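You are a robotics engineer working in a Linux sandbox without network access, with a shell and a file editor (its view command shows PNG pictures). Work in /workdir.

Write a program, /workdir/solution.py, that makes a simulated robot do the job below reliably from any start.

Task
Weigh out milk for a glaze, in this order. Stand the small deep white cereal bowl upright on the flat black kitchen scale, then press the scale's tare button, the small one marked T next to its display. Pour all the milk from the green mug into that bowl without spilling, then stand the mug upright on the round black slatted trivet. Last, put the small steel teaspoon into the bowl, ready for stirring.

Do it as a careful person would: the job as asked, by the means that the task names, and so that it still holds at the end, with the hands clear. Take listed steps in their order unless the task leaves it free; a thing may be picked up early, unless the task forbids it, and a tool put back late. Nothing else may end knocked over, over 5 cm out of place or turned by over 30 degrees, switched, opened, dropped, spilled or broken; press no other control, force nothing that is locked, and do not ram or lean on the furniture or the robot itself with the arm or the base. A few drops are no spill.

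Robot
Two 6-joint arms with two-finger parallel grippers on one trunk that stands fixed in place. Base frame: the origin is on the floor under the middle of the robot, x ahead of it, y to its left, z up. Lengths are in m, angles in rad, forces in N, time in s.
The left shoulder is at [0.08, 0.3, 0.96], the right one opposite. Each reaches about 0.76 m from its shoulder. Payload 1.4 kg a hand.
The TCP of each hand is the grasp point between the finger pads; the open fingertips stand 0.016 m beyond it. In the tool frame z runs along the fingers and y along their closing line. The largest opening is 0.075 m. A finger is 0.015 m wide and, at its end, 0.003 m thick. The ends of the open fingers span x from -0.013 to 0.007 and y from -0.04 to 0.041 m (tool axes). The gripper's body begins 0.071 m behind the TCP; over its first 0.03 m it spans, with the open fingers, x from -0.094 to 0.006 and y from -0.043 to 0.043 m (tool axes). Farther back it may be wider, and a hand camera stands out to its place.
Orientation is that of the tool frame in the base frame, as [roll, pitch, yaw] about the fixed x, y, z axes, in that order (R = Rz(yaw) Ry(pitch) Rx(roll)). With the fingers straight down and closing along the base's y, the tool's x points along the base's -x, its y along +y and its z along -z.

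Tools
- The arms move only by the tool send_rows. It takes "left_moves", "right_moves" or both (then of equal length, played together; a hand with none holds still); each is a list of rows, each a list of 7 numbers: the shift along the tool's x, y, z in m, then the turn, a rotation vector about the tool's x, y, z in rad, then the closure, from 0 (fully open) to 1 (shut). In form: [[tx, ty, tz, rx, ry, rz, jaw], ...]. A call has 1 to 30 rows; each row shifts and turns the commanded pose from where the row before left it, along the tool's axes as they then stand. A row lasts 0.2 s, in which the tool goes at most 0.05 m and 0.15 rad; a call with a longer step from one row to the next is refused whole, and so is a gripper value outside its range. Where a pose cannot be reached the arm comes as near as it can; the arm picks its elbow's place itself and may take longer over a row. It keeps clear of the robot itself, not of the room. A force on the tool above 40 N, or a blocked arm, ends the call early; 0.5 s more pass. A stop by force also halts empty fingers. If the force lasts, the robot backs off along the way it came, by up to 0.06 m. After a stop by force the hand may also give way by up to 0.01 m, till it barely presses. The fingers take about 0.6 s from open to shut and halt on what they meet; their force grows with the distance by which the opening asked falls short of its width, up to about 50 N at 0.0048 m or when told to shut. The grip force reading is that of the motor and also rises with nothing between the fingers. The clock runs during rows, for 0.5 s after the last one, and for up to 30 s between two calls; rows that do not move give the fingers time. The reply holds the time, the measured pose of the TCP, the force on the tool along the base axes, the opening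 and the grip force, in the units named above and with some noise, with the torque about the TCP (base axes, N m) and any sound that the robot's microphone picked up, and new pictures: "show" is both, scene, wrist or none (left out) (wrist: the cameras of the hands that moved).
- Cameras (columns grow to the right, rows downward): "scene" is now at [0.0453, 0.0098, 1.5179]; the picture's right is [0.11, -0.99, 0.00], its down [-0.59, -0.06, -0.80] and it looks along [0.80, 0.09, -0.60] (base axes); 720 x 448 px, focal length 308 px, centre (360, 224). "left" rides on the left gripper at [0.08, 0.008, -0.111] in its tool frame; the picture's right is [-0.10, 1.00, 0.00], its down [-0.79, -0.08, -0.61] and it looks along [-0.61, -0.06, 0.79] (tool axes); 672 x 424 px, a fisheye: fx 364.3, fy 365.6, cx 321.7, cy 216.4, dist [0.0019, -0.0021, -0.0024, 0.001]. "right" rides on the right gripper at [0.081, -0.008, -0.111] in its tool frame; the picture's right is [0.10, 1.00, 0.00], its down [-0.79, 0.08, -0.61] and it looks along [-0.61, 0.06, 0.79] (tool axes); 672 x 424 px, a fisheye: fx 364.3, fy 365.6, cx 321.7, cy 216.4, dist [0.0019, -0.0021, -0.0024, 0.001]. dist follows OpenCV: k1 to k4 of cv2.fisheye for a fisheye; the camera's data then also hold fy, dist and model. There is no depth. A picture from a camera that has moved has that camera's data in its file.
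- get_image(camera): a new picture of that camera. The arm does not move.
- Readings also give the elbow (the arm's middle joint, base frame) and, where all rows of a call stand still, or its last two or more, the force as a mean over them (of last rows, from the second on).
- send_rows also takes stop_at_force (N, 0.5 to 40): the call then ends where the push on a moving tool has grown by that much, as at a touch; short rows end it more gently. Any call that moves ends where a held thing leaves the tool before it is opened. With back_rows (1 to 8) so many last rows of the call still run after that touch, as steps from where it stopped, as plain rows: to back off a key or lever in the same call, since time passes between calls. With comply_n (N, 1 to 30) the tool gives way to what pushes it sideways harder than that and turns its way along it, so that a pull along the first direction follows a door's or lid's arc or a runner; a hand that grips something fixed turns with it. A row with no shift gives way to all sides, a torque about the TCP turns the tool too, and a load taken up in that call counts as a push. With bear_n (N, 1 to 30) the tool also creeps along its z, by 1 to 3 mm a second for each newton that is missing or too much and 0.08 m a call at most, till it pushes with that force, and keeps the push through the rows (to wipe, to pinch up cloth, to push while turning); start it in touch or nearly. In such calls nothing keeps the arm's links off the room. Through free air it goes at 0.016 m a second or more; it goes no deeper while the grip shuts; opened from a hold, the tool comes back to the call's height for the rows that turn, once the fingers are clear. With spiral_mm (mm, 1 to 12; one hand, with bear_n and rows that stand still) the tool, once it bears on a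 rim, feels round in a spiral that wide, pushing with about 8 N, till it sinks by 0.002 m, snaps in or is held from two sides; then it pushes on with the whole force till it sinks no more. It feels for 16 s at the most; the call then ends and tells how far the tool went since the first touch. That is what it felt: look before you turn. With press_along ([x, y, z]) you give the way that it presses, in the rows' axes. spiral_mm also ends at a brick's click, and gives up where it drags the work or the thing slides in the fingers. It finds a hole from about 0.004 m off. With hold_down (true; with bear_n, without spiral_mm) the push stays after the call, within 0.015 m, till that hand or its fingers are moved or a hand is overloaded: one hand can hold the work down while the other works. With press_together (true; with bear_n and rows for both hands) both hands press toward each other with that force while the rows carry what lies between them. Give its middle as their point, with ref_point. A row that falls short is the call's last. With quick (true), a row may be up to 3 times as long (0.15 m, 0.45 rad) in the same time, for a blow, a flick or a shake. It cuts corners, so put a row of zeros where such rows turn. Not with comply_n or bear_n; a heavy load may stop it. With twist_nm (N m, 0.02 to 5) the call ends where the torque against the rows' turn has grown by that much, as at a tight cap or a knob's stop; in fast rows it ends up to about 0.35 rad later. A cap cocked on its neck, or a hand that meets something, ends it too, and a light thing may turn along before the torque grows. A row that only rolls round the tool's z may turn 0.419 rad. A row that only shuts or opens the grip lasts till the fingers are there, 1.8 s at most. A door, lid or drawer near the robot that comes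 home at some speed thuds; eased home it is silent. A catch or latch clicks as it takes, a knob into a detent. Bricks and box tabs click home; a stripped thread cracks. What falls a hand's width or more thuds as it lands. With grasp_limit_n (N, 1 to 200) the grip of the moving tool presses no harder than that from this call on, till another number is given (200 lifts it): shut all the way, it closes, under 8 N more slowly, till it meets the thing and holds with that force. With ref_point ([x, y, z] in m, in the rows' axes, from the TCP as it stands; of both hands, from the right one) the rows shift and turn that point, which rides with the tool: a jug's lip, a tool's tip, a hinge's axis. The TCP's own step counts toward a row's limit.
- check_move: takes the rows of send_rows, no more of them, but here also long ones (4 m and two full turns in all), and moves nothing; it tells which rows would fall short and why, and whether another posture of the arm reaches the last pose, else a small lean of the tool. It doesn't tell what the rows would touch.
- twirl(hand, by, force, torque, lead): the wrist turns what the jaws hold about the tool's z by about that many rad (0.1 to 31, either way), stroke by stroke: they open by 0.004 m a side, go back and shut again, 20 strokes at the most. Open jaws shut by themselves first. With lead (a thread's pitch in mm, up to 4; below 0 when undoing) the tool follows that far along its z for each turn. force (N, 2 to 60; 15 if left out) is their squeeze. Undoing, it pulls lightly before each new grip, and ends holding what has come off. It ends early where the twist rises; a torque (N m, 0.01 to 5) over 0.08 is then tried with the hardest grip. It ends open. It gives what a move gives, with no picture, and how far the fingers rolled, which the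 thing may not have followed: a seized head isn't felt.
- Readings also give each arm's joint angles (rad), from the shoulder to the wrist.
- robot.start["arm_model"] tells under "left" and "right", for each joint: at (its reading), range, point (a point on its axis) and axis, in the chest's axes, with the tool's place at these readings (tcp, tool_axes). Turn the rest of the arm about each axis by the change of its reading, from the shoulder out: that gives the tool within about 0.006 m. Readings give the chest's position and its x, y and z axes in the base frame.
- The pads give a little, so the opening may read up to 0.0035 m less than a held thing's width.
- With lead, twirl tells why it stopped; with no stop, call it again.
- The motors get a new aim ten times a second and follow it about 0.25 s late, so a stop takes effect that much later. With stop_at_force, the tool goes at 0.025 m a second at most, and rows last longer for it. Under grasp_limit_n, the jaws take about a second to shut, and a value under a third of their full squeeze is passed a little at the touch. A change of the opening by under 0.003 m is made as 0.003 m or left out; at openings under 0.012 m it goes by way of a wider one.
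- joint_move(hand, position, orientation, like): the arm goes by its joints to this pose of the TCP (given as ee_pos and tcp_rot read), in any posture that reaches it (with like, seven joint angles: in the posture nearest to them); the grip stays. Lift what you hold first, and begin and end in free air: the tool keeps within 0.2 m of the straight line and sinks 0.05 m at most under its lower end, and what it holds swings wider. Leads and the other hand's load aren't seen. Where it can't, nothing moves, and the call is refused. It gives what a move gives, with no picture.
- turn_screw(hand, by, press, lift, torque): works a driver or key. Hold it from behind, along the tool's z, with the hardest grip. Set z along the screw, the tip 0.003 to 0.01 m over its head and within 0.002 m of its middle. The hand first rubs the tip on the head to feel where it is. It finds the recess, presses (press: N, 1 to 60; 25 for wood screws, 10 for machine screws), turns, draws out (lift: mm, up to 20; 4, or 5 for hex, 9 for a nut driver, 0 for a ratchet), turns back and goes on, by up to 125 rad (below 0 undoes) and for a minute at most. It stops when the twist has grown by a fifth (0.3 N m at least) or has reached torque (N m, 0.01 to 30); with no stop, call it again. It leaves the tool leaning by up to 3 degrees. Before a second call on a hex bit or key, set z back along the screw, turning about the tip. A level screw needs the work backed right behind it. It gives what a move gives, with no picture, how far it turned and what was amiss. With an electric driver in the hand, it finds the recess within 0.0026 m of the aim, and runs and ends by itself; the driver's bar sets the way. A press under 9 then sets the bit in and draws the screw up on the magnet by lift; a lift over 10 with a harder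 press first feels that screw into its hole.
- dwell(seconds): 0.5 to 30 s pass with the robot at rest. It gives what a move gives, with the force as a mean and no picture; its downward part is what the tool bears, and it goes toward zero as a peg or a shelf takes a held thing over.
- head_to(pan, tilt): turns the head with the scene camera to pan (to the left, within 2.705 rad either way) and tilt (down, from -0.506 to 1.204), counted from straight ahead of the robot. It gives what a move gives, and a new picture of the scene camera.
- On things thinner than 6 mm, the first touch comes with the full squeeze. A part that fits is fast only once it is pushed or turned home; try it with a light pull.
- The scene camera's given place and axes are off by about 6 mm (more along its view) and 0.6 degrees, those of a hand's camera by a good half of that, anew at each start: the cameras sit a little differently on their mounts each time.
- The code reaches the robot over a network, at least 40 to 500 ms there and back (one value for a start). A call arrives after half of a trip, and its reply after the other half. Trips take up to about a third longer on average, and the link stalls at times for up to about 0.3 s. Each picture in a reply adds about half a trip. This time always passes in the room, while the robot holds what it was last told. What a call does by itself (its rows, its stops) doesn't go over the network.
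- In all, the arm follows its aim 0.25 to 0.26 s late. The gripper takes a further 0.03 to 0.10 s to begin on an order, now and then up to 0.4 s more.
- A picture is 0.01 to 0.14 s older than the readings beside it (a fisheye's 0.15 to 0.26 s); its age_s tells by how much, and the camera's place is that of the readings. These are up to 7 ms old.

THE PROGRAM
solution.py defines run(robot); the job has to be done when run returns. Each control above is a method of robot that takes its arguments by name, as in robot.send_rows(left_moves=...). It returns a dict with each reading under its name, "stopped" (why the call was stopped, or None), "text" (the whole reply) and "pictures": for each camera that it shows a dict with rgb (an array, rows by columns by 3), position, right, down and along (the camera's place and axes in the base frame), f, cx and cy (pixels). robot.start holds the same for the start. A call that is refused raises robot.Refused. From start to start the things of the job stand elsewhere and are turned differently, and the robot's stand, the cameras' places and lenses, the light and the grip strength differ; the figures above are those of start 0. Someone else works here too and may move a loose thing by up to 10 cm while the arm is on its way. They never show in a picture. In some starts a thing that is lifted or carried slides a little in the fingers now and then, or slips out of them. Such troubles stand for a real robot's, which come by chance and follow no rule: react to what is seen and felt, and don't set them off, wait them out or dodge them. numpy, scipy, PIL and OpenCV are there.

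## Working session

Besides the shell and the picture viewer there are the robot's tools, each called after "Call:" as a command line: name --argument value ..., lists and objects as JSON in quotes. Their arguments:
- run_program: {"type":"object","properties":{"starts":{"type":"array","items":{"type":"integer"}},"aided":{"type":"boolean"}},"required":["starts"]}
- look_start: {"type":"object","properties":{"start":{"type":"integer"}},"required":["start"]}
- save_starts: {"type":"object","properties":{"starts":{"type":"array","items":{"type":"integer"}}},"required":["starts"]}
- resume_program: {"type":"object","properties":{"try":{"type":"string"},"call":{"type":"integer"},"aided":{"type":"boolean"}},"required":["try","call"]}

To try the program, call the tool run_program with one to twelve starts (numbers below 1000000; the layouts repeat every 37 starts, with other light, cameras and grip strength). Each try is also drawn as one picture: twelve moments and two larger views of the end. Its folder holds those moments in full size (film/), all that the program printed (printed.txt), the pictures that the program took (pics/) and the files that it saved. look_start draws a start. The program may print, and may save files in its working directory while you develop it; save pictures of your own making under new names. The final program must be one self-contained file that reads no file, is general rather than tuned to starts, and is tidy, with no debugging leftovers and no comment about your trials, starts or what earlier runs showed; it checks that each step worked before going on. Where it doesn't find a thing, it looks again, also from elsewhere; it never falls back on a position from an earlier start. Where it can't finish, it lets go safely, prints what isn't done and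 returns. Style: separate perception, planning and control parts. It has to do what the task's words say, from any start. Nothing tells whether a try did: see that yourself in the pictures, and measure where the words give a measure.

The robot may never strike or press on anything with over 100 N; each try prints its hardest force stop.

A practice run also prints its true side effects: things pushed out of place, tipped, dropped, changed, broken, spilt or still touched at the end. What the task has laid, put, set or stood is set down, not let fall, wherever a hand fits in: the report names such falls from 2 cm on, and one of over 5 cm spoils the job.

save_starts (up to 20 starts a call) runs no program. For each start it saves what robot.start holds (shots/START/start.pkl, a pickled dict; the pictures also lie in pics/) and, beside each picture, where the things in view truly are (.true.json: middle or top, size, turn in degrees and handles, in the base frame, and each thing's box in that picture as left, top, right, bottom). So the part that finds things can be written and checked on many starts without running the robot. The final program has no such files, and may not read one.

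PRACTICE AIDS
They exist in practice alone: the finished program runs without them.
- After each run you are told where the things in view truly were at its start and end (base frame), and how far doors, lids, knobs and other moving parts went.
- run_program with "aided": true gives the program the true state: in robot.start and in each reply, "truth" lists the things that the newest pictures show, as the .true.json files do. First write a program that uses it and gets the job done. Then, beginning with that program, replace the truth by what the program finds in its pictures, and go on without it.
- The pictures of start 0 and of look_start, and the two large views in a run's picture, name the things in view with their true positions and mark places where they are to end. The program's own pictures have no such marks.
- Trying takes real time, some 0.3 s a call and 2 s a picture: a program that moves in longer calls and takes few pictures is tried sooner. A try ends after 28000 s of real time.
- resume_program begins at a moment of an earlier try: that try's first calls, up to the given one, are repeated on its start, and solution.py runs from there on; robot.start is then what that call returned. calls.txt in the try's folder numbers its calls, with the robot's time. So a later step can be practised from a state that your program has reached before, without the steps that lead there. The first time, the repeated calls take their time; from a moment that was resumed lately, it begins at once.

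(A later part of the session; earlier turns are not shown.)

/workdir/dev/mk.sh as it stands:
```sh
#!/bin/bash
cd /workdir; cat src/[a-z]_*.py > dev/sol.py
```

Call:
run_program --starts '[0,14,19,30]' --aided true

```text
start 0: the program ran to its end; ended at 500 s after 240 calls; force stops 0; side effects: none; picture: runs/018_start0/film.png
truly, at the start (base frame, m): cereal bowl middle [0.713, 0.344, 0.914], turned -99.0 degrees; kitchen scale middle [0.717, 0.122, 0.889], turned -102.0 degrees; kitchen scale tare button middle [0.622, 0.086, 0.899], slid to -0.0 (shut 0.0, open 0.002); mug middle [0.678, -0.067, 0.927], turned -10.0 degrees; trivet middle [0.639, -0.257, 0.889], turned 43.0 degrees; teaspoon middle [0.551, 0.18, 0.887], turned 90.0 degrees
truly, at the end (base frame, m): cereal bowl middle [0.706, 0.105, 0.932], turned -127.0 degrees; kitchen scale middle [0.717, 0.122, 0.889], turned -102.0 degrees; kitchen scale tare button middle [0.622, 0.086, 0.899], slid to -0.0 (shut 0.0, open 0.002); mug middle [0.628, -0.271, 0.945], turned -111.0 degrees; trivet middle [0.639, -0.257, 0.889], turned 43.0 degrees; teaspoon middle [0.727, 0.131, 0.946], turned -104.0 degrees
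truly, parts that move: kitchen scale tare button slides from 0 (shut) to 2 (open) mm: -0 at the start, -0 to 1.3 on the way, -0 at the end; cutlery drawer slides from 0 (shut) to 400 (open) mm: 0 at the start, 0 to 0 on the way, 0 at the end
, 9.6] 1.2 bowl [-10.1, 8.9] mug [-3.7, 7.4] 1.2 trivet [-7.0, 10.3] spoon [-10.9, 6.7] 2.0
[208   430]  plan_spoon_grasp pitch 68.5 (0.0s)
[210   436]  left {'scale': 0.91, 'bowl': 1.0} hand [-0.6, -0.9, -1.7] 0.4 | scale [-10.3, 9.0] 1.1 bowl [-9.6, 8.3] mug [-3.6, 6.9] 1.2 trivet [-6.9, 9.8] spoon [-10.9, 6.7] 2.0
[210   436]  locate spoon True [540.0, 185.5, 880.0] 92.0 0.25 | scale [-10.3, 9.0] 1.1 bowl [-9.6, 8.3] mug [-3.6, 6.9] 1.2 trivet [-6.9, 9.8] spoon [-11.0, 5.5] 2.0
[210   436]  plan_spoon_grasp pitch 66.8 (0.0s)
[212   441]  lag left [7.4, -3.8, -0.3] [-0.0, -0.2, 0.3, -2.5, -0.1, 0.2] lead [0.2, 0.8, -0.6, 0.5, 0.3, 0.3]
[215   445]  lag left [-4.9, 2.5, 7.8] [0.2, -0.2, -1.1, 2.6, 0.6, -0.2] lead [0.1, -1.1, 0.2, 2.1, -0.2, -0.2]
[216   447]  lag left [-6.2, 3.3, 6.9] [0.1, -1.4, 1.5, 1.1, 0.4, -0.3] lead [0.1, -1.1, 0.2, 2.1, -0.2, -0.2]
[218   450]  lag left [-7.8, 1.2, 7.5] [0.1, -1.3, 0.5, 2.0, -0.8, -0.3] lead [0.1, -0.8, 0.1, 2.0, -0.2, -0.2]
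[220   453]  lag left [-7.6, 1.0, 7.8] [0.2, -1.3, 0.7, 1.8, -0.5, -0.3] lead [0.1, -0.9, 0.2, 2.0, -0.2, -0.2]
[220   453]  lift left spoon 0.0
[221   455]   grip 0.0 -> 6.3
[222   457]   lag left [-5.6, 0.4, 12.5] [0.2, -1.5, 0.0, 1.9, -0.4, -0.1] lead [0.1, -1.1, 0.2, 2.0, -0.2, -0.2]
[223   459]   lag left [25.2, -16.1, -0.9] [0.1, -0.2, 0.4, -8.2, -0.4, -0.2] lead [0.1, 0.6, -0.9, 2.0, -0.1, -0.1]
[223   459]   -> opening 6.3 weight 0.0
[223   459] plan_spoon_rest pitch 36.0 slope 39.7 (0.7s)
[227   472] left {'bowl': 0.86} hand [-3.8, -0.5, -10.5] 1.2 | scale [-7.8, 6.0] 0.8 bowl [-7.1, 5.3] mug [-3.1, 4.2] 1.2 trivet [-6.4, 7.1] spoon* [-6.0, 10.5, -5.4] tilt 74.9
[228   472] scene {'scale': 0.84, 'trivet': 0.98, 'bowl': 0.89, 'mug': 0.68} | scale [-7.8, 6.0] 0.8 bowl [-7.1, 5.3] mug [-3.1, 4.2] 1.2 trivet [-6.5, 7.2] spoon* [-6.0, 10.5, -1.4] tilt 74.9
[232   478] left {'bowl': 0.28} hand [0.0, 0.0, 0.0] 0.0 | scale [-7.8, 6.0] 0.8 bowl [-7.1, 5.3] mug [-3.1, 4.2] 1.2 trivet [-6.5, 7.2] spoon* [-13.9, 11.1, -11.7] tilt 76.3
[233   478] scene {'scale': 0.92, 'trivet': 0.96, 'bowl': 0.84, 'mug': 0.65} | scale [-7.8, 6.0] 0.8 bowl [-7.1, 5.3] mug [-3.1, 4.2] 1.2 trivet [-6.5, 7.3] spoon* [-13.9, 11.0, -11.7] tilt 76.3
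[236   487] view left bowl 50 -20 70
[238   493]  left {'scale': 1.0, 'bowl': 1.0, 'mug': 0.74} hand [-0.5, -0.2, -0.2] 0.1 | scale [-7.8, 6.0] 0.8 bowl [-7.1, 5.3] mug [-3.1, 4.1] 1.2 trivet [-6.5, 7.2]
[238   493] steel_in_bowl 0.03365247890795336 (0.0s)
[240   500] cpu 17

start 14: the program ran to its end; ended at 287 s after 136 calls; force stops 0; side effects: none; picture: runs/018_start14/film.png
truly, at the start (base frame, m): cereal bowl middle [0.627, 0.37, 0.914], turned -12.0 degrees; kitchen scale middle [0.674, 0.14, 0.889], turned -95.0 degrees; kitchen scale tare button middle [0.584, 0.092, 0.899], slid to -0.0 (shut 0.0, open 0.002); mug middle [0.732, -0.111, 0.927], turned 12.0 degrees; trivet middle [0.551, -0.23, 0.889], turned 0.0 degrees; teaspoon middle [0.491, 0.18, 0.887], turned 90.0 degrees
truly, at the end (base frame, m): cereal bowl middle [0.663, 0.128, 0.932], turned -34.0 degrees; kitchen scale middle [0.674, 0.14, 0.889], turned -95.0 degrees; kitchen scale tare button middle [0.584, 0.092, 0.899], slid to -0.0 (shut 0.0, open 0.002); mug middle [0.734, -0.111, 0.927], turned 13.0 degrees; trivet middle [0.551, -0.23, 0.889], turned 0.0 degrees; teaspoon middle [0.491, 0.18, 0.887], turned 90.0 degrees
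truly, parts that move: kitchen scale tare button slides from 0 (shut) to 2 (open) mm: -0 at the start, -0 to 1.2 on the way, -0 at the end; cutlery drawer slides from 0 (shut) to 400 (open) mm: 0 at the start, 0 to 0 on the way, 0 at the end
.1, 0.2, 0.2] lead [0.0, -0.4, 1.5, -0.1, 0.2, 0.4]
[114   238]  survey
[115   240]   scene {'scale': 0.83, 'trivet': 0.84, 'bowl': 0.92, 'mug': 0.74} | scale [0.3, -6.5] -0.3 bowl [0.9, -6.7] mug [-3.0, -6.4] -0.1 trivet [-3.7, -4.4] spoon [-15.2, 6.0] 1.0
[115   240] ===== pour_milk
[115   240] survey bowl mug
[116   241]  scene {'scale': 0.83, 'trivet': 0.86, 'bowl': 0.92, 'mug': 0.72} | scale [0.3, -6.5] -0.3 bowl [0.9, -6.7] mug [-3.0, -6.4] -0.1 trivet [-3.8, -4.4] spoon [-15.2, 6.0] 1.0
[116   241] pouring_pitches [30.0, 27.0, 24.0, 35.0, 21.0] (0.4s)
[116   241] take_mug [0.524, 0.471, 0.419, 0.611, 0.367]
[116   241]  find_handle right
[116   241]   view right mug 45 30 -75
[118   247]    right {'scale': 0.95, 'trivet': 1.0, 'bowl': 1.0, 'mug': 0.78} hand [0.0, 0.0, -0.3] 0.2 | scale [0.3, -6.7] -0.3 bowl [0.8, -6.8] mug [-2.9, -6.5] -0.1 trivet [-3.8, -4.5] spoon [-15.2, 6.0] 1.0
[118   247]   view right mug 45 -30 75
[121   256]    right {'trivet': 0.74, 'mug': 0.71} hand [-0.3, -0.6, -1.4] 0.1 | scale [0.3, -6.6] -0.3 bowl [0.8, -6.8] mug [-2.9, -6.5] -0.1 trivet [-3.8, -4.5] spoon [-15.2, 6.0] 1.0
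[121   256]   handle_yaw 12.8 max 9.7 at 14.0 (0.0s)
[121   256]   handle_yaw 12.8 max 9.7 at 14.0 (0.0s)
[121   256]  turn_mug right [0.524, 0.471, 0.419, 0.611, 0.367]
[121   256]   plan_mug_turn pitch 22.0 turn -10.0 move [-116.2, 46.0, 0.0] (0.9s)
[121   256]   reach_for right mug [-22.9, 0.0, 85.2] 0.075
[124   264]    right {'mug': 1.0} hand [-1.7, 1.0, -0.1] 0.1 | scale [0.2, -6.8] -0.3 bowl [0.8, -7.0] mug [-3.1, -6.7] -0.2 trivet [-4.0, -4.6] spoon [-15.2, 6.0] 1.0
[126   267]    right {'mug': 1.0} hand [-0.5, -0.7, -0.1] 0.1 | scale [0.2, -6.9] -0.3 bowl [0.8, -7.1] mug [-4.0, -6.8] -0.2 trivet [-4.0, -4.7] spoon [-15.2, 6.0] 1.0
[127   270]    lag right [1.9, 0.3, 9.6] [0.1, -0.5, -0.3, -0.4, 0.1, -0.2] lead [-0.1, 0.8, -0.6, 0.5, -0.1, -0.2]
[129   272]    -> pitch 22.0 off [-8.5, 0.0, -0.4] 1.5
Setback: the pinch on the mug is too shallow.
[130   274] give_up
[130   274] recover
[131   276]  withdraw right
[132   278]   lag right [-1.8, -0.8, -13.1] [-0.0, 0.6, 0.8, -0.0, 0.1, 0.2] lead [0.1, -0.4, 1.1, 0.1, 0.2, 0.2]
[135   285]  survey
[136   286]   scene {'scale': 0.81, 'trivet': 0.86, 'bowl': 0.95, 'mug': 0.74} | scale [0.2, -6.9] -0.3 bowl [0.8, -7.1] mug [-3.0, -6.8] -0.2 trivet [-4.0, -4.7] spoon [-15.2, 6.0] 1.0
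Not done: pour the milk into the bowl; stand the mug on the trivet; put the teaspoon into the bowl.
[136   286] cpu 13

start 19: the program ran to its end; ended at 340 s after 213 calls; force stops 0; side effects: mug tipped; mug is still touched; picture: runs/018_start19/film.png
truly, at the start (base frame, m): cereal bowl middle [0.66, 0.358, 0.914], turned -77.0 degrees; kitchen scale middle [0.68, 0.126, 0.889], turned -90.0 degrees; kitchen scale tare button middle [0.594, 0.071, 0.899], slid to -0.0 (shut 0.0, open 0.002); mug middle [0.798, -0.072, 0.927], turned 92.0 degrees; trivet middle [0.662, -0.257, 0.889], turned 165.0 degrees; teaspoon middle [0.521, 0.236, 0.887], turned -97.0 degrees
truly, at the end (base frame, m): cereal bowl middle [0.682, 0.117, 0.932], turned -96.0 degrees; kitchen scale middle [0.68, 0.126, 0.889], turned -90.0 degrees; kitchen scale tare button middle [0.594, 0.071, 0.899], slid to -0.0 (shut 0.0, open 0.002); mug middle [0.564, -0.035, 0.996], turned 160.0 degrees; trivet middle [0.662, -0.257, 0.889], turned 165.0 degrees; teaspoon middle [0.521, 0.236, 0.887], turned -97.0 degrees; cutlery drawer middle [0.731, 0.099, 0.725], slid to 0.0 (shut 0.0, open 0.4)
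truly, parts that move: kitchen scale tare button slides from 0 (shut) to 2 (open) mm: -0 at the start, -0 to 1.6 on the way, -0 at the end; cutlery drawer slides from 0 (shut) to 400 (open) mm: 0 at the start, 0 to 0 on the way, 0 at the end
[201   331]   scene {'scale': 0.88, 'trivet': 0.84, 'bowl': 0.86} | scale [-0.6, -9.7] -0.8 bowl [-0.6, -9.6] mug* [-4.4, -9.2, -1.7] tilt 46.3 trivet [-7.2, -8.3] spoon [-13.5, -4.2] -1.0
[201   331] give_up
[201   331]  set_down right mug f
[202   331]   right {'mug': 0.95, 'scale': 0.78, 'trivet': 0.96, 'bowl': 1.0} hand [-0.1, -0.1, 0.2] 0.1 | scale [-0.6, -9.7] -0.8 bowl [-0.6, -9.5] mug* [-4.4, -8.9, -1.6] tilt 46.2 trivet [-7.1, -8.3] spoon [-13.5, -4.2] -1.0
[203   331]   scene {'scale': 0.93, 'trivet': 0.84, 'bowl': 0.86} | scale [-0.6, -9.7] -0.8 bowl [-0.6, -9.5] mug* [-4.4, -8.9, -1.6] tilt 46.2 trivet [-7.1, -8.3] spoon [-13.5, -4.2] -1.0
Setback: there is no way to set the mug down.
[203   331] recover
[204   333]  survey
[205   334]   scene {'scale': 0.9, 'trivet': 0.81, 'bowl': 0.86} | scale [-0.6, -9.7] -0.8 bowl [-0.6, -9.5] mug* [-4.2, -8.8, -2.0] tilt 46.4 trivet [-7.1, -8.3] spoon [-13.5, -4.2] -1.0
[205   334] give_up
[205   334]  set_down right mug f
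[206   334]   right {'mug': 0.95, 'scale': 0.78, 'trivet': 0.93, 'bowl': 1.0} hand [-0.1, 0.0, 0.0] 0.0 | scale [-0.6, -9.7] -0.8 bowl [-0.6, -9.4] mug* [-4.1, -9.0, -2.0] tilt 46.3 trivet [-7.1, -8.3] spoon [-13.5, -4.2] -1.0
[207   334]   scene {'scale': 0.92, 'trivet': 0.81, 'bowl': 0.86} | scale [-0.6, -9.7] -0.8 bowl [-0.6, -9.4] mug* [-4.1, -9.0, -2.0] tilt 46.3 trivet [-7.1, -8.3] spoon [-13.5, -4.2] -1.0
Setback: there is no way to set the mug down.
[207   334] recover
[208   336]  survey
[209   337]   scene {'scale': 0.92, 'trivet': 0.86, 'bowl': 0.91} | scale [-0.7, -9.7] -0.8 bowl [-0.6, -9.4] mug* [-3.6, -9.1, -1.9] tilt 46.7 trivet [-7.1, -8.3] spoon [-13.5, -4.2] -1.0
[209   337] give_up
[209   337]  set_down right mug f
[210   337]   right {'mug': 0.95, 'trivet': 0.98, 'bowl': 1.0} hand [0.0, -0.0, -0.1] 0.0 | scale [-0.6, -9.6] -0.8 bowl [-0.6, -9.3] mug* [-3.4, -9.1, -2.0] tilt 46.7 trivet [-7.1, -8.3] spoon [-13.5, -4.2] -1.0
[211   337]   scene {'scale': 0.93, 'trivet': 0.86, 'bowl': 0.91} | scale [-0.6, -9.6] -0.8 bowl [-0.6, -9.3] mug* [-3.4, -9.1, -2.0] tilt 46.7 trivet [-7.1, -8.2] spoon [-13.5, -4.2] -1.0
Setback: there is no way to set the mug down.
[211   337] recover
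[212   339]  survey
[213   340]   scene {'scale': 0.93, 'trivet': 0.85, 'bowl': 0.95} | scale [-0.7, -9.6] -0.8 bowl [-0.5, -9.3] mug* [-3.8, -9.0, -1.4] tilt 46.8 trivet [-7.1, -8.2] spoon [-13.5, -4.2] -1.0
Not done: stand the mug on the trivet; put the teaspoon into the bowl.
[213   340] cpu 14

start 30: the program ran to its end; ended at 217 s after 135 calls; force stops 0; side effects: none; picture: runs/018_start30/film.png
truly, at the start (base frame, m): cereal bowl middle [0.669, 0.438, 0.914], turned 155.0 degrees; kitchen scale middle [0.713, 0.152, 0.889], turned -84.0 degrees; kitchen scale tare button middle [0.634, 0.088, 0.899], slid to -0.0 (shut 0.0, open 0.002); mug middle [0.741, -0.027, 0.927], turned -123.0 degrees; trivet middle [0.586, -0.248, 0.889], turned -126.0 degrees; teaspoon middle [0.495, 0.209, 0.887], turned 86.0 degrees
truly, at the end (base frame, m): cereal bowl middle [0.697, 0.145, 0.932], turned 123.0 degrees; kitchen scale middle [0.713, 0.152, 0.889], turned -84.0 degrees; kitchen scale tare button middle [0.634, 0.088, 0.899], slid to -0.0 (shut 0.0, open 0.002); mug middle [0.751, -0.005, 0.927], turned -156.0 degrees; trivet middle [0.586, -0.248, 0.889], turned -126.0 degrees; teaspoon middle [0.495, 0.209, 0.887], turned 86.0 degrees
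truly, parts that move: kitchen scale tare button slides from 0 (shut) to 2 (open) mm: -0 at the start, -0 to 0.8 on the way, -0 at the end; cutlery drawer slides from 0 (shut) to 400 (open) mm: 0 at the start, 0 to 0 on the way, 0 at the end
cene {'scale': 0.76, 'trivet': 0.72, 'bowl': 0.37} | scale [11.0, -17.3] -1.0 bowl [15.2, -23.1] mug* [9.0, -18.8, 0.2] tilt 38.8 trivet [-0.3, -12.7] spoon [-8.6, 8.4] 0.5
Setback: the bowl is not where it was.
[121   195] give_up
[121   195]  set_down right mug f
[122   195]   right {'mug': 1.0, 'scale': 0.96} hand [0.2, 0.2, -0.1] 0.1 | scale [11.0, -17.4] -1.0 bowl [15.2, -23.1] mug* [8.8, -18.6, -0.0] tilt 38.9 trivet [-0.3, -12.8] spoon [-8.6, 8.4] 0.5
[123   195]   scene {'scale': 0.78, 'trivet': 0.72, 'bowl': 0.37} | scale [11.0, -17.4] -1.0 bowl [15.2, -23.1] mug* [8.8, -18.6, -0.0] tilt 38.9 trivet [-0.3, -12.8] spoon [-8.6, 8.4] 0.5
      #124> stops so far: 3
[124   199]   lag right [-5.9, 7.6, -17.8] [0.5, -0.1, 3.0, -1.1, -0.7, 0.2] lead [-0.2, 0.8, -0.6, 0.5, -0.3, 0.3]
[125   199]   right {'mug': 0.98} hand [-0.0, -0.0, 0.0] 0.0 | scale [11.0, -17.4] -1.0 bowl [15.2, -23.1] mug* [8.4, -20.1, 0.1] tilt 0.6 trivet [-0.3, -12.8] spoon [-8.6, 8.4] 0.5
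[126   199]   scene {'scale': 0.83, 'bowl': 0.45} | scale [11.0, -17.4] -1.0 bowl [15.2, -23.1] mug* [8.4, -20.1, 0.1] tilt 0.6 trivet [-0.3, -12.8] spoon [-8.6, 8.4] 0.5
      #127> stops so far: 3
[127   202]   lag right [-2.8, 10.2, -7.8] [0.7, -0.3, 2.4, -2.0, -0.9, -0.1] lead [0.1, 0.8, -0.2, 0.4, 0.3, 0.3]
      #128> stops so far: 3
[128   204]   lag right [-1.8, 9.8, 1.3] [0.7, -1.6, 3.7, -3.3, -0.9, 0.0] lead [0.1, 0.8, -0.0, -0.5, 0.3, 0.3]
      #129> stops so far: 3
[129   205]   lag right [-0.7, 11.4, 0.2] [0.7, -0.6, 2.2, -2.9, -0.8, 0.2] lead [0.1, 0.8, -0.6, -0.2, 0.3, 0.3]
      #130> stops so far: 3
[130   206]   withdraw right
      #131> stops so far: 3
[131   209]    lag right [-0.8, 9.6, 4.3] [0.7, -0.8, 1.8, -2.8, -0.5, 0.1] lead [-0.0, -0.8, 0.6, -0.5, 0.2, 0.2]
      #132> stops so far: 3
[132   213]    lag right [4.2, 0.8, -11.3] [-1.0, -1.5, 4.3, -4.5, -2.8, -1.2] lead [-0.2, -0.8, 0.6, 0.5, -0.3, -0.3]
      #133> stops so far: 3
      #134> stops so far: 3
[134   215] recover
[134   215]  survey
[135   216]   scene {'scale': 0.79, 'trivet': 1.0, 'bowl': 0.45, 'mug': 0.92} | scale [11.0, -17.4] -1.0 bowl [15.2, -23.1] mug [5.7, -19.5] 0.5 trivet [-0.4, -12.8] spoon [-8.6, 8.4] 0.5
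[135   216]   locate bowl True [709.9, 127.8, 898.0] -168.0 0.92 | scale [11.0, -17.3] -1.0 bowl [12.9, -17.2] mug [5.7, -19.4] 0.5 trivet [-0.3, -12.7] spoon [-8.6, 8.4] 0.5
Not done: pour the milk into the bowl; stand the mug on the trivet; put the teaspoon into the bowl.
[135   216] cpu 10
```

```bash
cd /workdir; cat > dev/pr.sh <<'E'
#!/bin/bash
# compact view of a run's prints: pr.sh RUN [from [to]] (call numbers)
f=$(ls -d /workdir/runs/$1*)/printed.txt
python3 - $f ${2:-0} ${3:-9999} <<'P'
import sys,re
n=0
for l in open(sys.argv[1]):
    m=re.match(r'\[ *(\d+)',l); n=int(m.group(1)) if m else n
    if int(sys.argv[2])<=n<=int(sys.argv[3]) and 'stops so far' not in l:
        l=l.rstrip().replace("'","").replace(', ',' ')
        if ' | ' in l and 'locate' not in l:
            a,b=l.split(' | '); keep=[x for x in re.findall(r'\w+\*? \[[^]]*\](?: tilt)?(?: -?[\d.]+)?',b) if '*' in x or x.startswith('scale') or (x.startswith('mug') and 'right' in a)]
            l=a+' | '+' '.join(keep)
        elif 'locate' in l: l=l.split(' | ')[0]
        print(l[:170].replace('trivet:','t').replace('scale:','s').replace('bowl:','b').replace('mug:','m'))
P
E
dev/pr.sh 018_start14 40 112
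```

```text
[ 41    80] left {s 1.0 b 1.0 m 0.82} hand [-1.1 0.9 -0.5] 0.2 | scale [0.8 -2.5] 0.1
[ 43    83] left {s 1.0 b 1.0 m 0.69} hand [-0.6 -1.3 -0.3] 0.1 | scale [1.0 -3.1] 0.1
      #44> heard: click
[ 45    89] view left scale 68 0 0 [0.0 -0.086 0.018]
[ 47    93]  left {s 1.0 t 0.85 b 1.0 m 0.83} hand [0.3 -1.9 -0.2] 0.3 | scale [1.4 -2.9] 0.0
[ 47    93] display_width 0.48000000000000004 (0.0s)
[ 50   100] ===== pour_milk
[ 50   100] survey bowl mug
[ 51   102]  scene {s 0.78 t 0.88 b 0.91 m 0.79} | scale [1.3 -3.1] -0.0
[ 51   102] pouring_pitches [30.0 27.0 24.0 35.0 21.0] (0.4s)
[ 51   102] take_mug [0.524 0.471 0.419 0.611 0.367]
[ 51   102]  find_handle right
[ 51   102]   view right mug 45 30 -75
[ 53   108]    right {s 0.91 t 1.0 b 1.0 m 0.88} hand [-0.6 -9.0 -7.0] 2.3 | scale [1.2 -3.1] -0.1 mug [0.7 -3.2] 158.3
[ 53   108]   view right mug 45 -30 75
[ 56   116]    right {t 0.9 m 0.76} hand [-1.8 4.4 0.1] 0.7 | scale [0.7 -4.8] -0.2 mug [-0.2 -5.0] 158.3
[ 56   116]   handle_yaw 12.1 max 11.9 at 12.0 (0.0s)
[ 56   116]   handle_yaw 12.1 max 11.9 at 12.0 (0.0s)
[ 56   116]  turn_mug right [0.524 0.471 0.419 0.611 0.367]
[ 56   116]   plan_mug_turn pitch 22.0 turn -10.0 move [-116.3 45.7 0.0] (0.9s)
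[ 56   116]   reach_for right mug [-28.9 0.0 85.2] 0.075
[ 60   126]    right {m 1.0} hand [-2.7 1.5 0.4] 0.1 | scale [0.7 -4.9] -0.2 mug [-0.5 -5.2] 0.1
[ 62   128]    right {m 1.0} hand [0.2 -0.0 -0.3] 0.1 | scale [0.8 -4.8] -0.2 mug [-0.3 -5.0] 0.1
[ 63   131]    lag right [1.2 -0.2 8.1] [-0.0 -0.5 -0.5 0.4 0.0 -0.2] lead [-0.2 0.8 -0.6 0.5 -0.2 -0.3]
[ 65   133]    -> pitch 22.0 off [-7.5 0.1 -0.3] 1.4
Setback: the pinch on the mug is too shallow.
[ 66   135] recover
[ 67   136]  withdraw right
[ 68   138]   lag right [-2.3 0.9 -10.4] [0.2 0.4 0.9 -0.2 0.4 0.4] lead [0.2 -0.4 1.1 0.1 0.4 0.5]
[ 71   145]  survey
[ 72   146]   scene {s 0.8 t 0.86 b 0.92 m 0.76} | scale [0.7 -4.8] -0.2
[ 72   146] ===== pour_milk
[ 72   146] survey bowl mug
[ 73   148]  scene {s 0.81 t 0.86 b 0.92 m 0.75} | scale [0.7 -4.9] -0.2
[ 73   148] pouring_pitches [30.0 27.0 24.0 35.0 21.0] (0.4s)
[ 73   148] take_mug [0.524 0.471 0.419 0.611 0.367]
[ 73   148]  find_handle right
[ 73   148]   view right mug 45 30 -75
[ 75   154]    right {s 0.96 t 1.0 b 1.0 m 0.82} hand [-0.1 -0.3 0.2] 0.2 | scale [0.7 -5.0] -0.2 mug [-1.4 -4.8] -0.9
[ 75   154]   view right mug 45 -30 75
[ 78   164]    right {t 0.84 m 0.76} hand [0.0 -0.4 -0.8] 0.2 | scale [0.7 -5.1] -0.2 mug [-1.4 -5.0] -0.9
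[ 78   164]   handle_yaw 12.8 max 9.5 at 14.0 (0.0s)
[ 78   164]   handle_yaw 12.8 max 9.5 at 14.0 (0.0s)
[ 78   164]  turn_mug right [0.524 0.471 0.419 0.611 0.367]
[ 78   164]   plan_mug_turn pitch 22.0 turn -10.0 move [-116.3 45.8 0.0] (0.8s)
[ 78   164]   reach_for right mug [-26.9 0.0 85.2] 0.075
[ 81   171]    right {m 1.0} hand [-2.2 1.3 -0.5] 0.1 | scale [0.6 -5.4] -0.2 mug [-1.7 -5.3] -0.2
[ 83   174]    right {m 1.0} hand [-0.6 -0.6 0.6] 0.1 | scale [0.4 -5.8] -0.3 mug [-1.9 -5.7] -0.2
[ 84   176]    lag right [1.2 0.9 8.8] [0.1 -0.6 -0.3 -0.1 0.3 -0.1] lead [-0.2 0.8 -0.6 0.5 -0.3 -0.3]
[ 86   179]    -> pitch 22.0 off [-7.8 0.3 -0.1] 1.6
Setback: the pinch on the mug is too shallow.
[ 87   180] recover
[ 88   182]  withdraw right
[ 89   184]   lag right [-0.3 0.4 -10.6] [0.1 0.8 0.6 -0.4 -0.1 -0.1] lead [0.1 -0.4 1.2 -0.2 0.2 0.1]
[ 92   191]  survey
[ 93   192]   scene {s 0.8 t 0.84 b 0.94 m 0.75} | scale [0.4 -5.8] -0.3
[ 93   192] ===== pour_milk
[ 93   192] survey bowl mug
[ 94   194]  scene {s 0.81 t 0.84 b 0.94 m 0.74} | scale [0.4 -5.9] -0.3
[ 94   194] pouring_pitches [30.0 27.0 24.0 35.0 21.0] (0.4s)
[ 94   194] take_mug [0.524 0.471 0.419 0.611 0.367]
[ 94   194]  find_handle right
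[ 94   194]   view right mug 45 30 -75
[ 96   200]    right {s 0.97 t 1.0 b 1.0 m 0.78} hand [0.1 -0.3 0.0] 0.2 | scale [0.4 -6.0] -0.3 mug [-1.9 -5.9] -0.2
[ 96   200]   view right mug 45 -30 75
[ 99   209]    right {t 0.79 m 0.71} hand [-0.0 -0.5 -0.9] 0.2 | scale [0.4 -6.1] -0.3 mug [-1.9 -6.0] -0.2
[ 99   209]   handle_yaw 12.9 max 9.7 at 14.0 (0.0s)
[ 99   209]   handle_yaw 12.9 max 9.7 at 14.0 (0.0s)
[ 99   209]  turn_mug right [0.524 0.471 0.419 0.611 0.367]
[ 99   209]   plan_mug_turn pitch 22.0 turn -10.0 move [-116.3 45.9 0.0] (0.8s)
[ 99   209]   reach_for right mug [-24.9 0.0 85.2] 0.075
[102   217]    right {m 1.0} hand [-1.7 1.4 0.1] 0.1 | scale [0.3 -6.3] -0.3 mug [-2.1 -6.2] -0.1
[105   221]    right {m 1.0} hand [-0.1 -1.1 0.2] 0.1 | scale [0.3 -6.5] -0.3 mug [-3.0 -6.4] -0.1
[106   223]    lag right [1.1 1.9 9.9] [0.1 -0.5 -0.6 0.3 0.0 -0.1] lead [0.1 1.0 -0.6 0.6 0.2 0.0]
[108   226]    -> pitch 22.0 off [-9.2 0.8 0.7] 2.1
Setback: the pinch on the mug is too shallow.
[109   227] recover
[110   229]  withdraw right
[111   231]   lag right [-1.6 -0.8 -11.1] [-0.0 0.6 0.8 -0.1 0.2 0.2] lead [0.0 -0.4 1.5 -0.1 0.2 0.4]
```

```bash
cd /workdir; ls; ls src dev runs; wc -l src/*.py; cat dev/build.sh; cat dev/pr.sh
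```

```text
__pycache__
ck
dev
pics
runs
shots
solution.py
src
start0
dev:
__pycache__
ba.py
build.sh
calib.py
calls.py
errm.py
exp.py
fing.py
h.py
harn.py
hooks.py
kin.py
lay.py
mk.sh
mont.py
ortho.py
pics.py
pourtest.py
pr.sh
showcmd.py
sol.py
sol_old.py
spoonshape.py
src_old
t_cam.py
t_disp.py
t_fing.py
t_hand.py
t_in.py
t_plan.py
t_rest.py
t_scene.py
t_sp0.py
t_sp2.py
t_sp3.py
t_spoon.py
t_view.py
tab.py
vis.py
x.py

runs:
003_start4
004_start4
005_start4
006_start14
006_start7
007_start14
008_start14
009_start14
009_start7
010_start7
011_start14
012_start14
013_start7
014_start7
015_start7
016_start7
017_start7
018_start0
018_start14
018_start19
018_start30

src:
a_base.py
b_see.py
c_find.py
d_plan.py
e_ctl.py
f_job.py
  263 src/a_base.py
  462 src/b_see.py
  100 src/c_find.py
  384 src/d_plan.py
  166 src/e_ctl.py
  391 src/f_job.py
 1766 total
#!/bin/bash
# usage: build.sh ['python config line']
cd /workdir; bash dev/mk.sh; python - "$1" <<'P'
import sys
open('solution.py','w').write(open('dev/sol.py').read()+open('dev/hooks.py').read().replace('#CONFIG',sys.argv[1]))
P
python -m py_compile solution.py && python -m pyflakes dev/sol.py 2>/dev/null; true
#!/bin/bash
# compact view of a run's prints: pr.sh RUN [from [to]] (call numbers)
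f=$(ls -d /workdir/runs/$1*)/printed.txt
python3 - $f ${2:-0} ${3:-9999} <<'P'
import sys,re
n=0
for l in open(sys.argv[1]):
    m=re.match(r'\[ *(\d+)',l); n=int(m.group(1)) if m else n
    if int(sys.argv[2])<=n<=int(sys.argv[3]) and 'stops so far' not in l:
        l=l.rstrip().replace("'","").replace(', ',' ')
        if ' | ' in l and 'locate' not in l:
            a,b=l.split(' | '); keep=[x for x in re.findall(r'\w+\*? \[[^]]*\](?: tilt)?(?: -?[\d.]+)?',b) if '*' in x or x.startswith('scale') or (x.startswith('mug') and 'right' in a)]
            l=a+' | '+' '.join(keep)
        elif 'locate' in l: l=l.split(' | ')[0]
        print(l[:170].replace('trivet:','t').replace('scale:','s').replace('bowl:','b').replace('mug:','m'))
P
```

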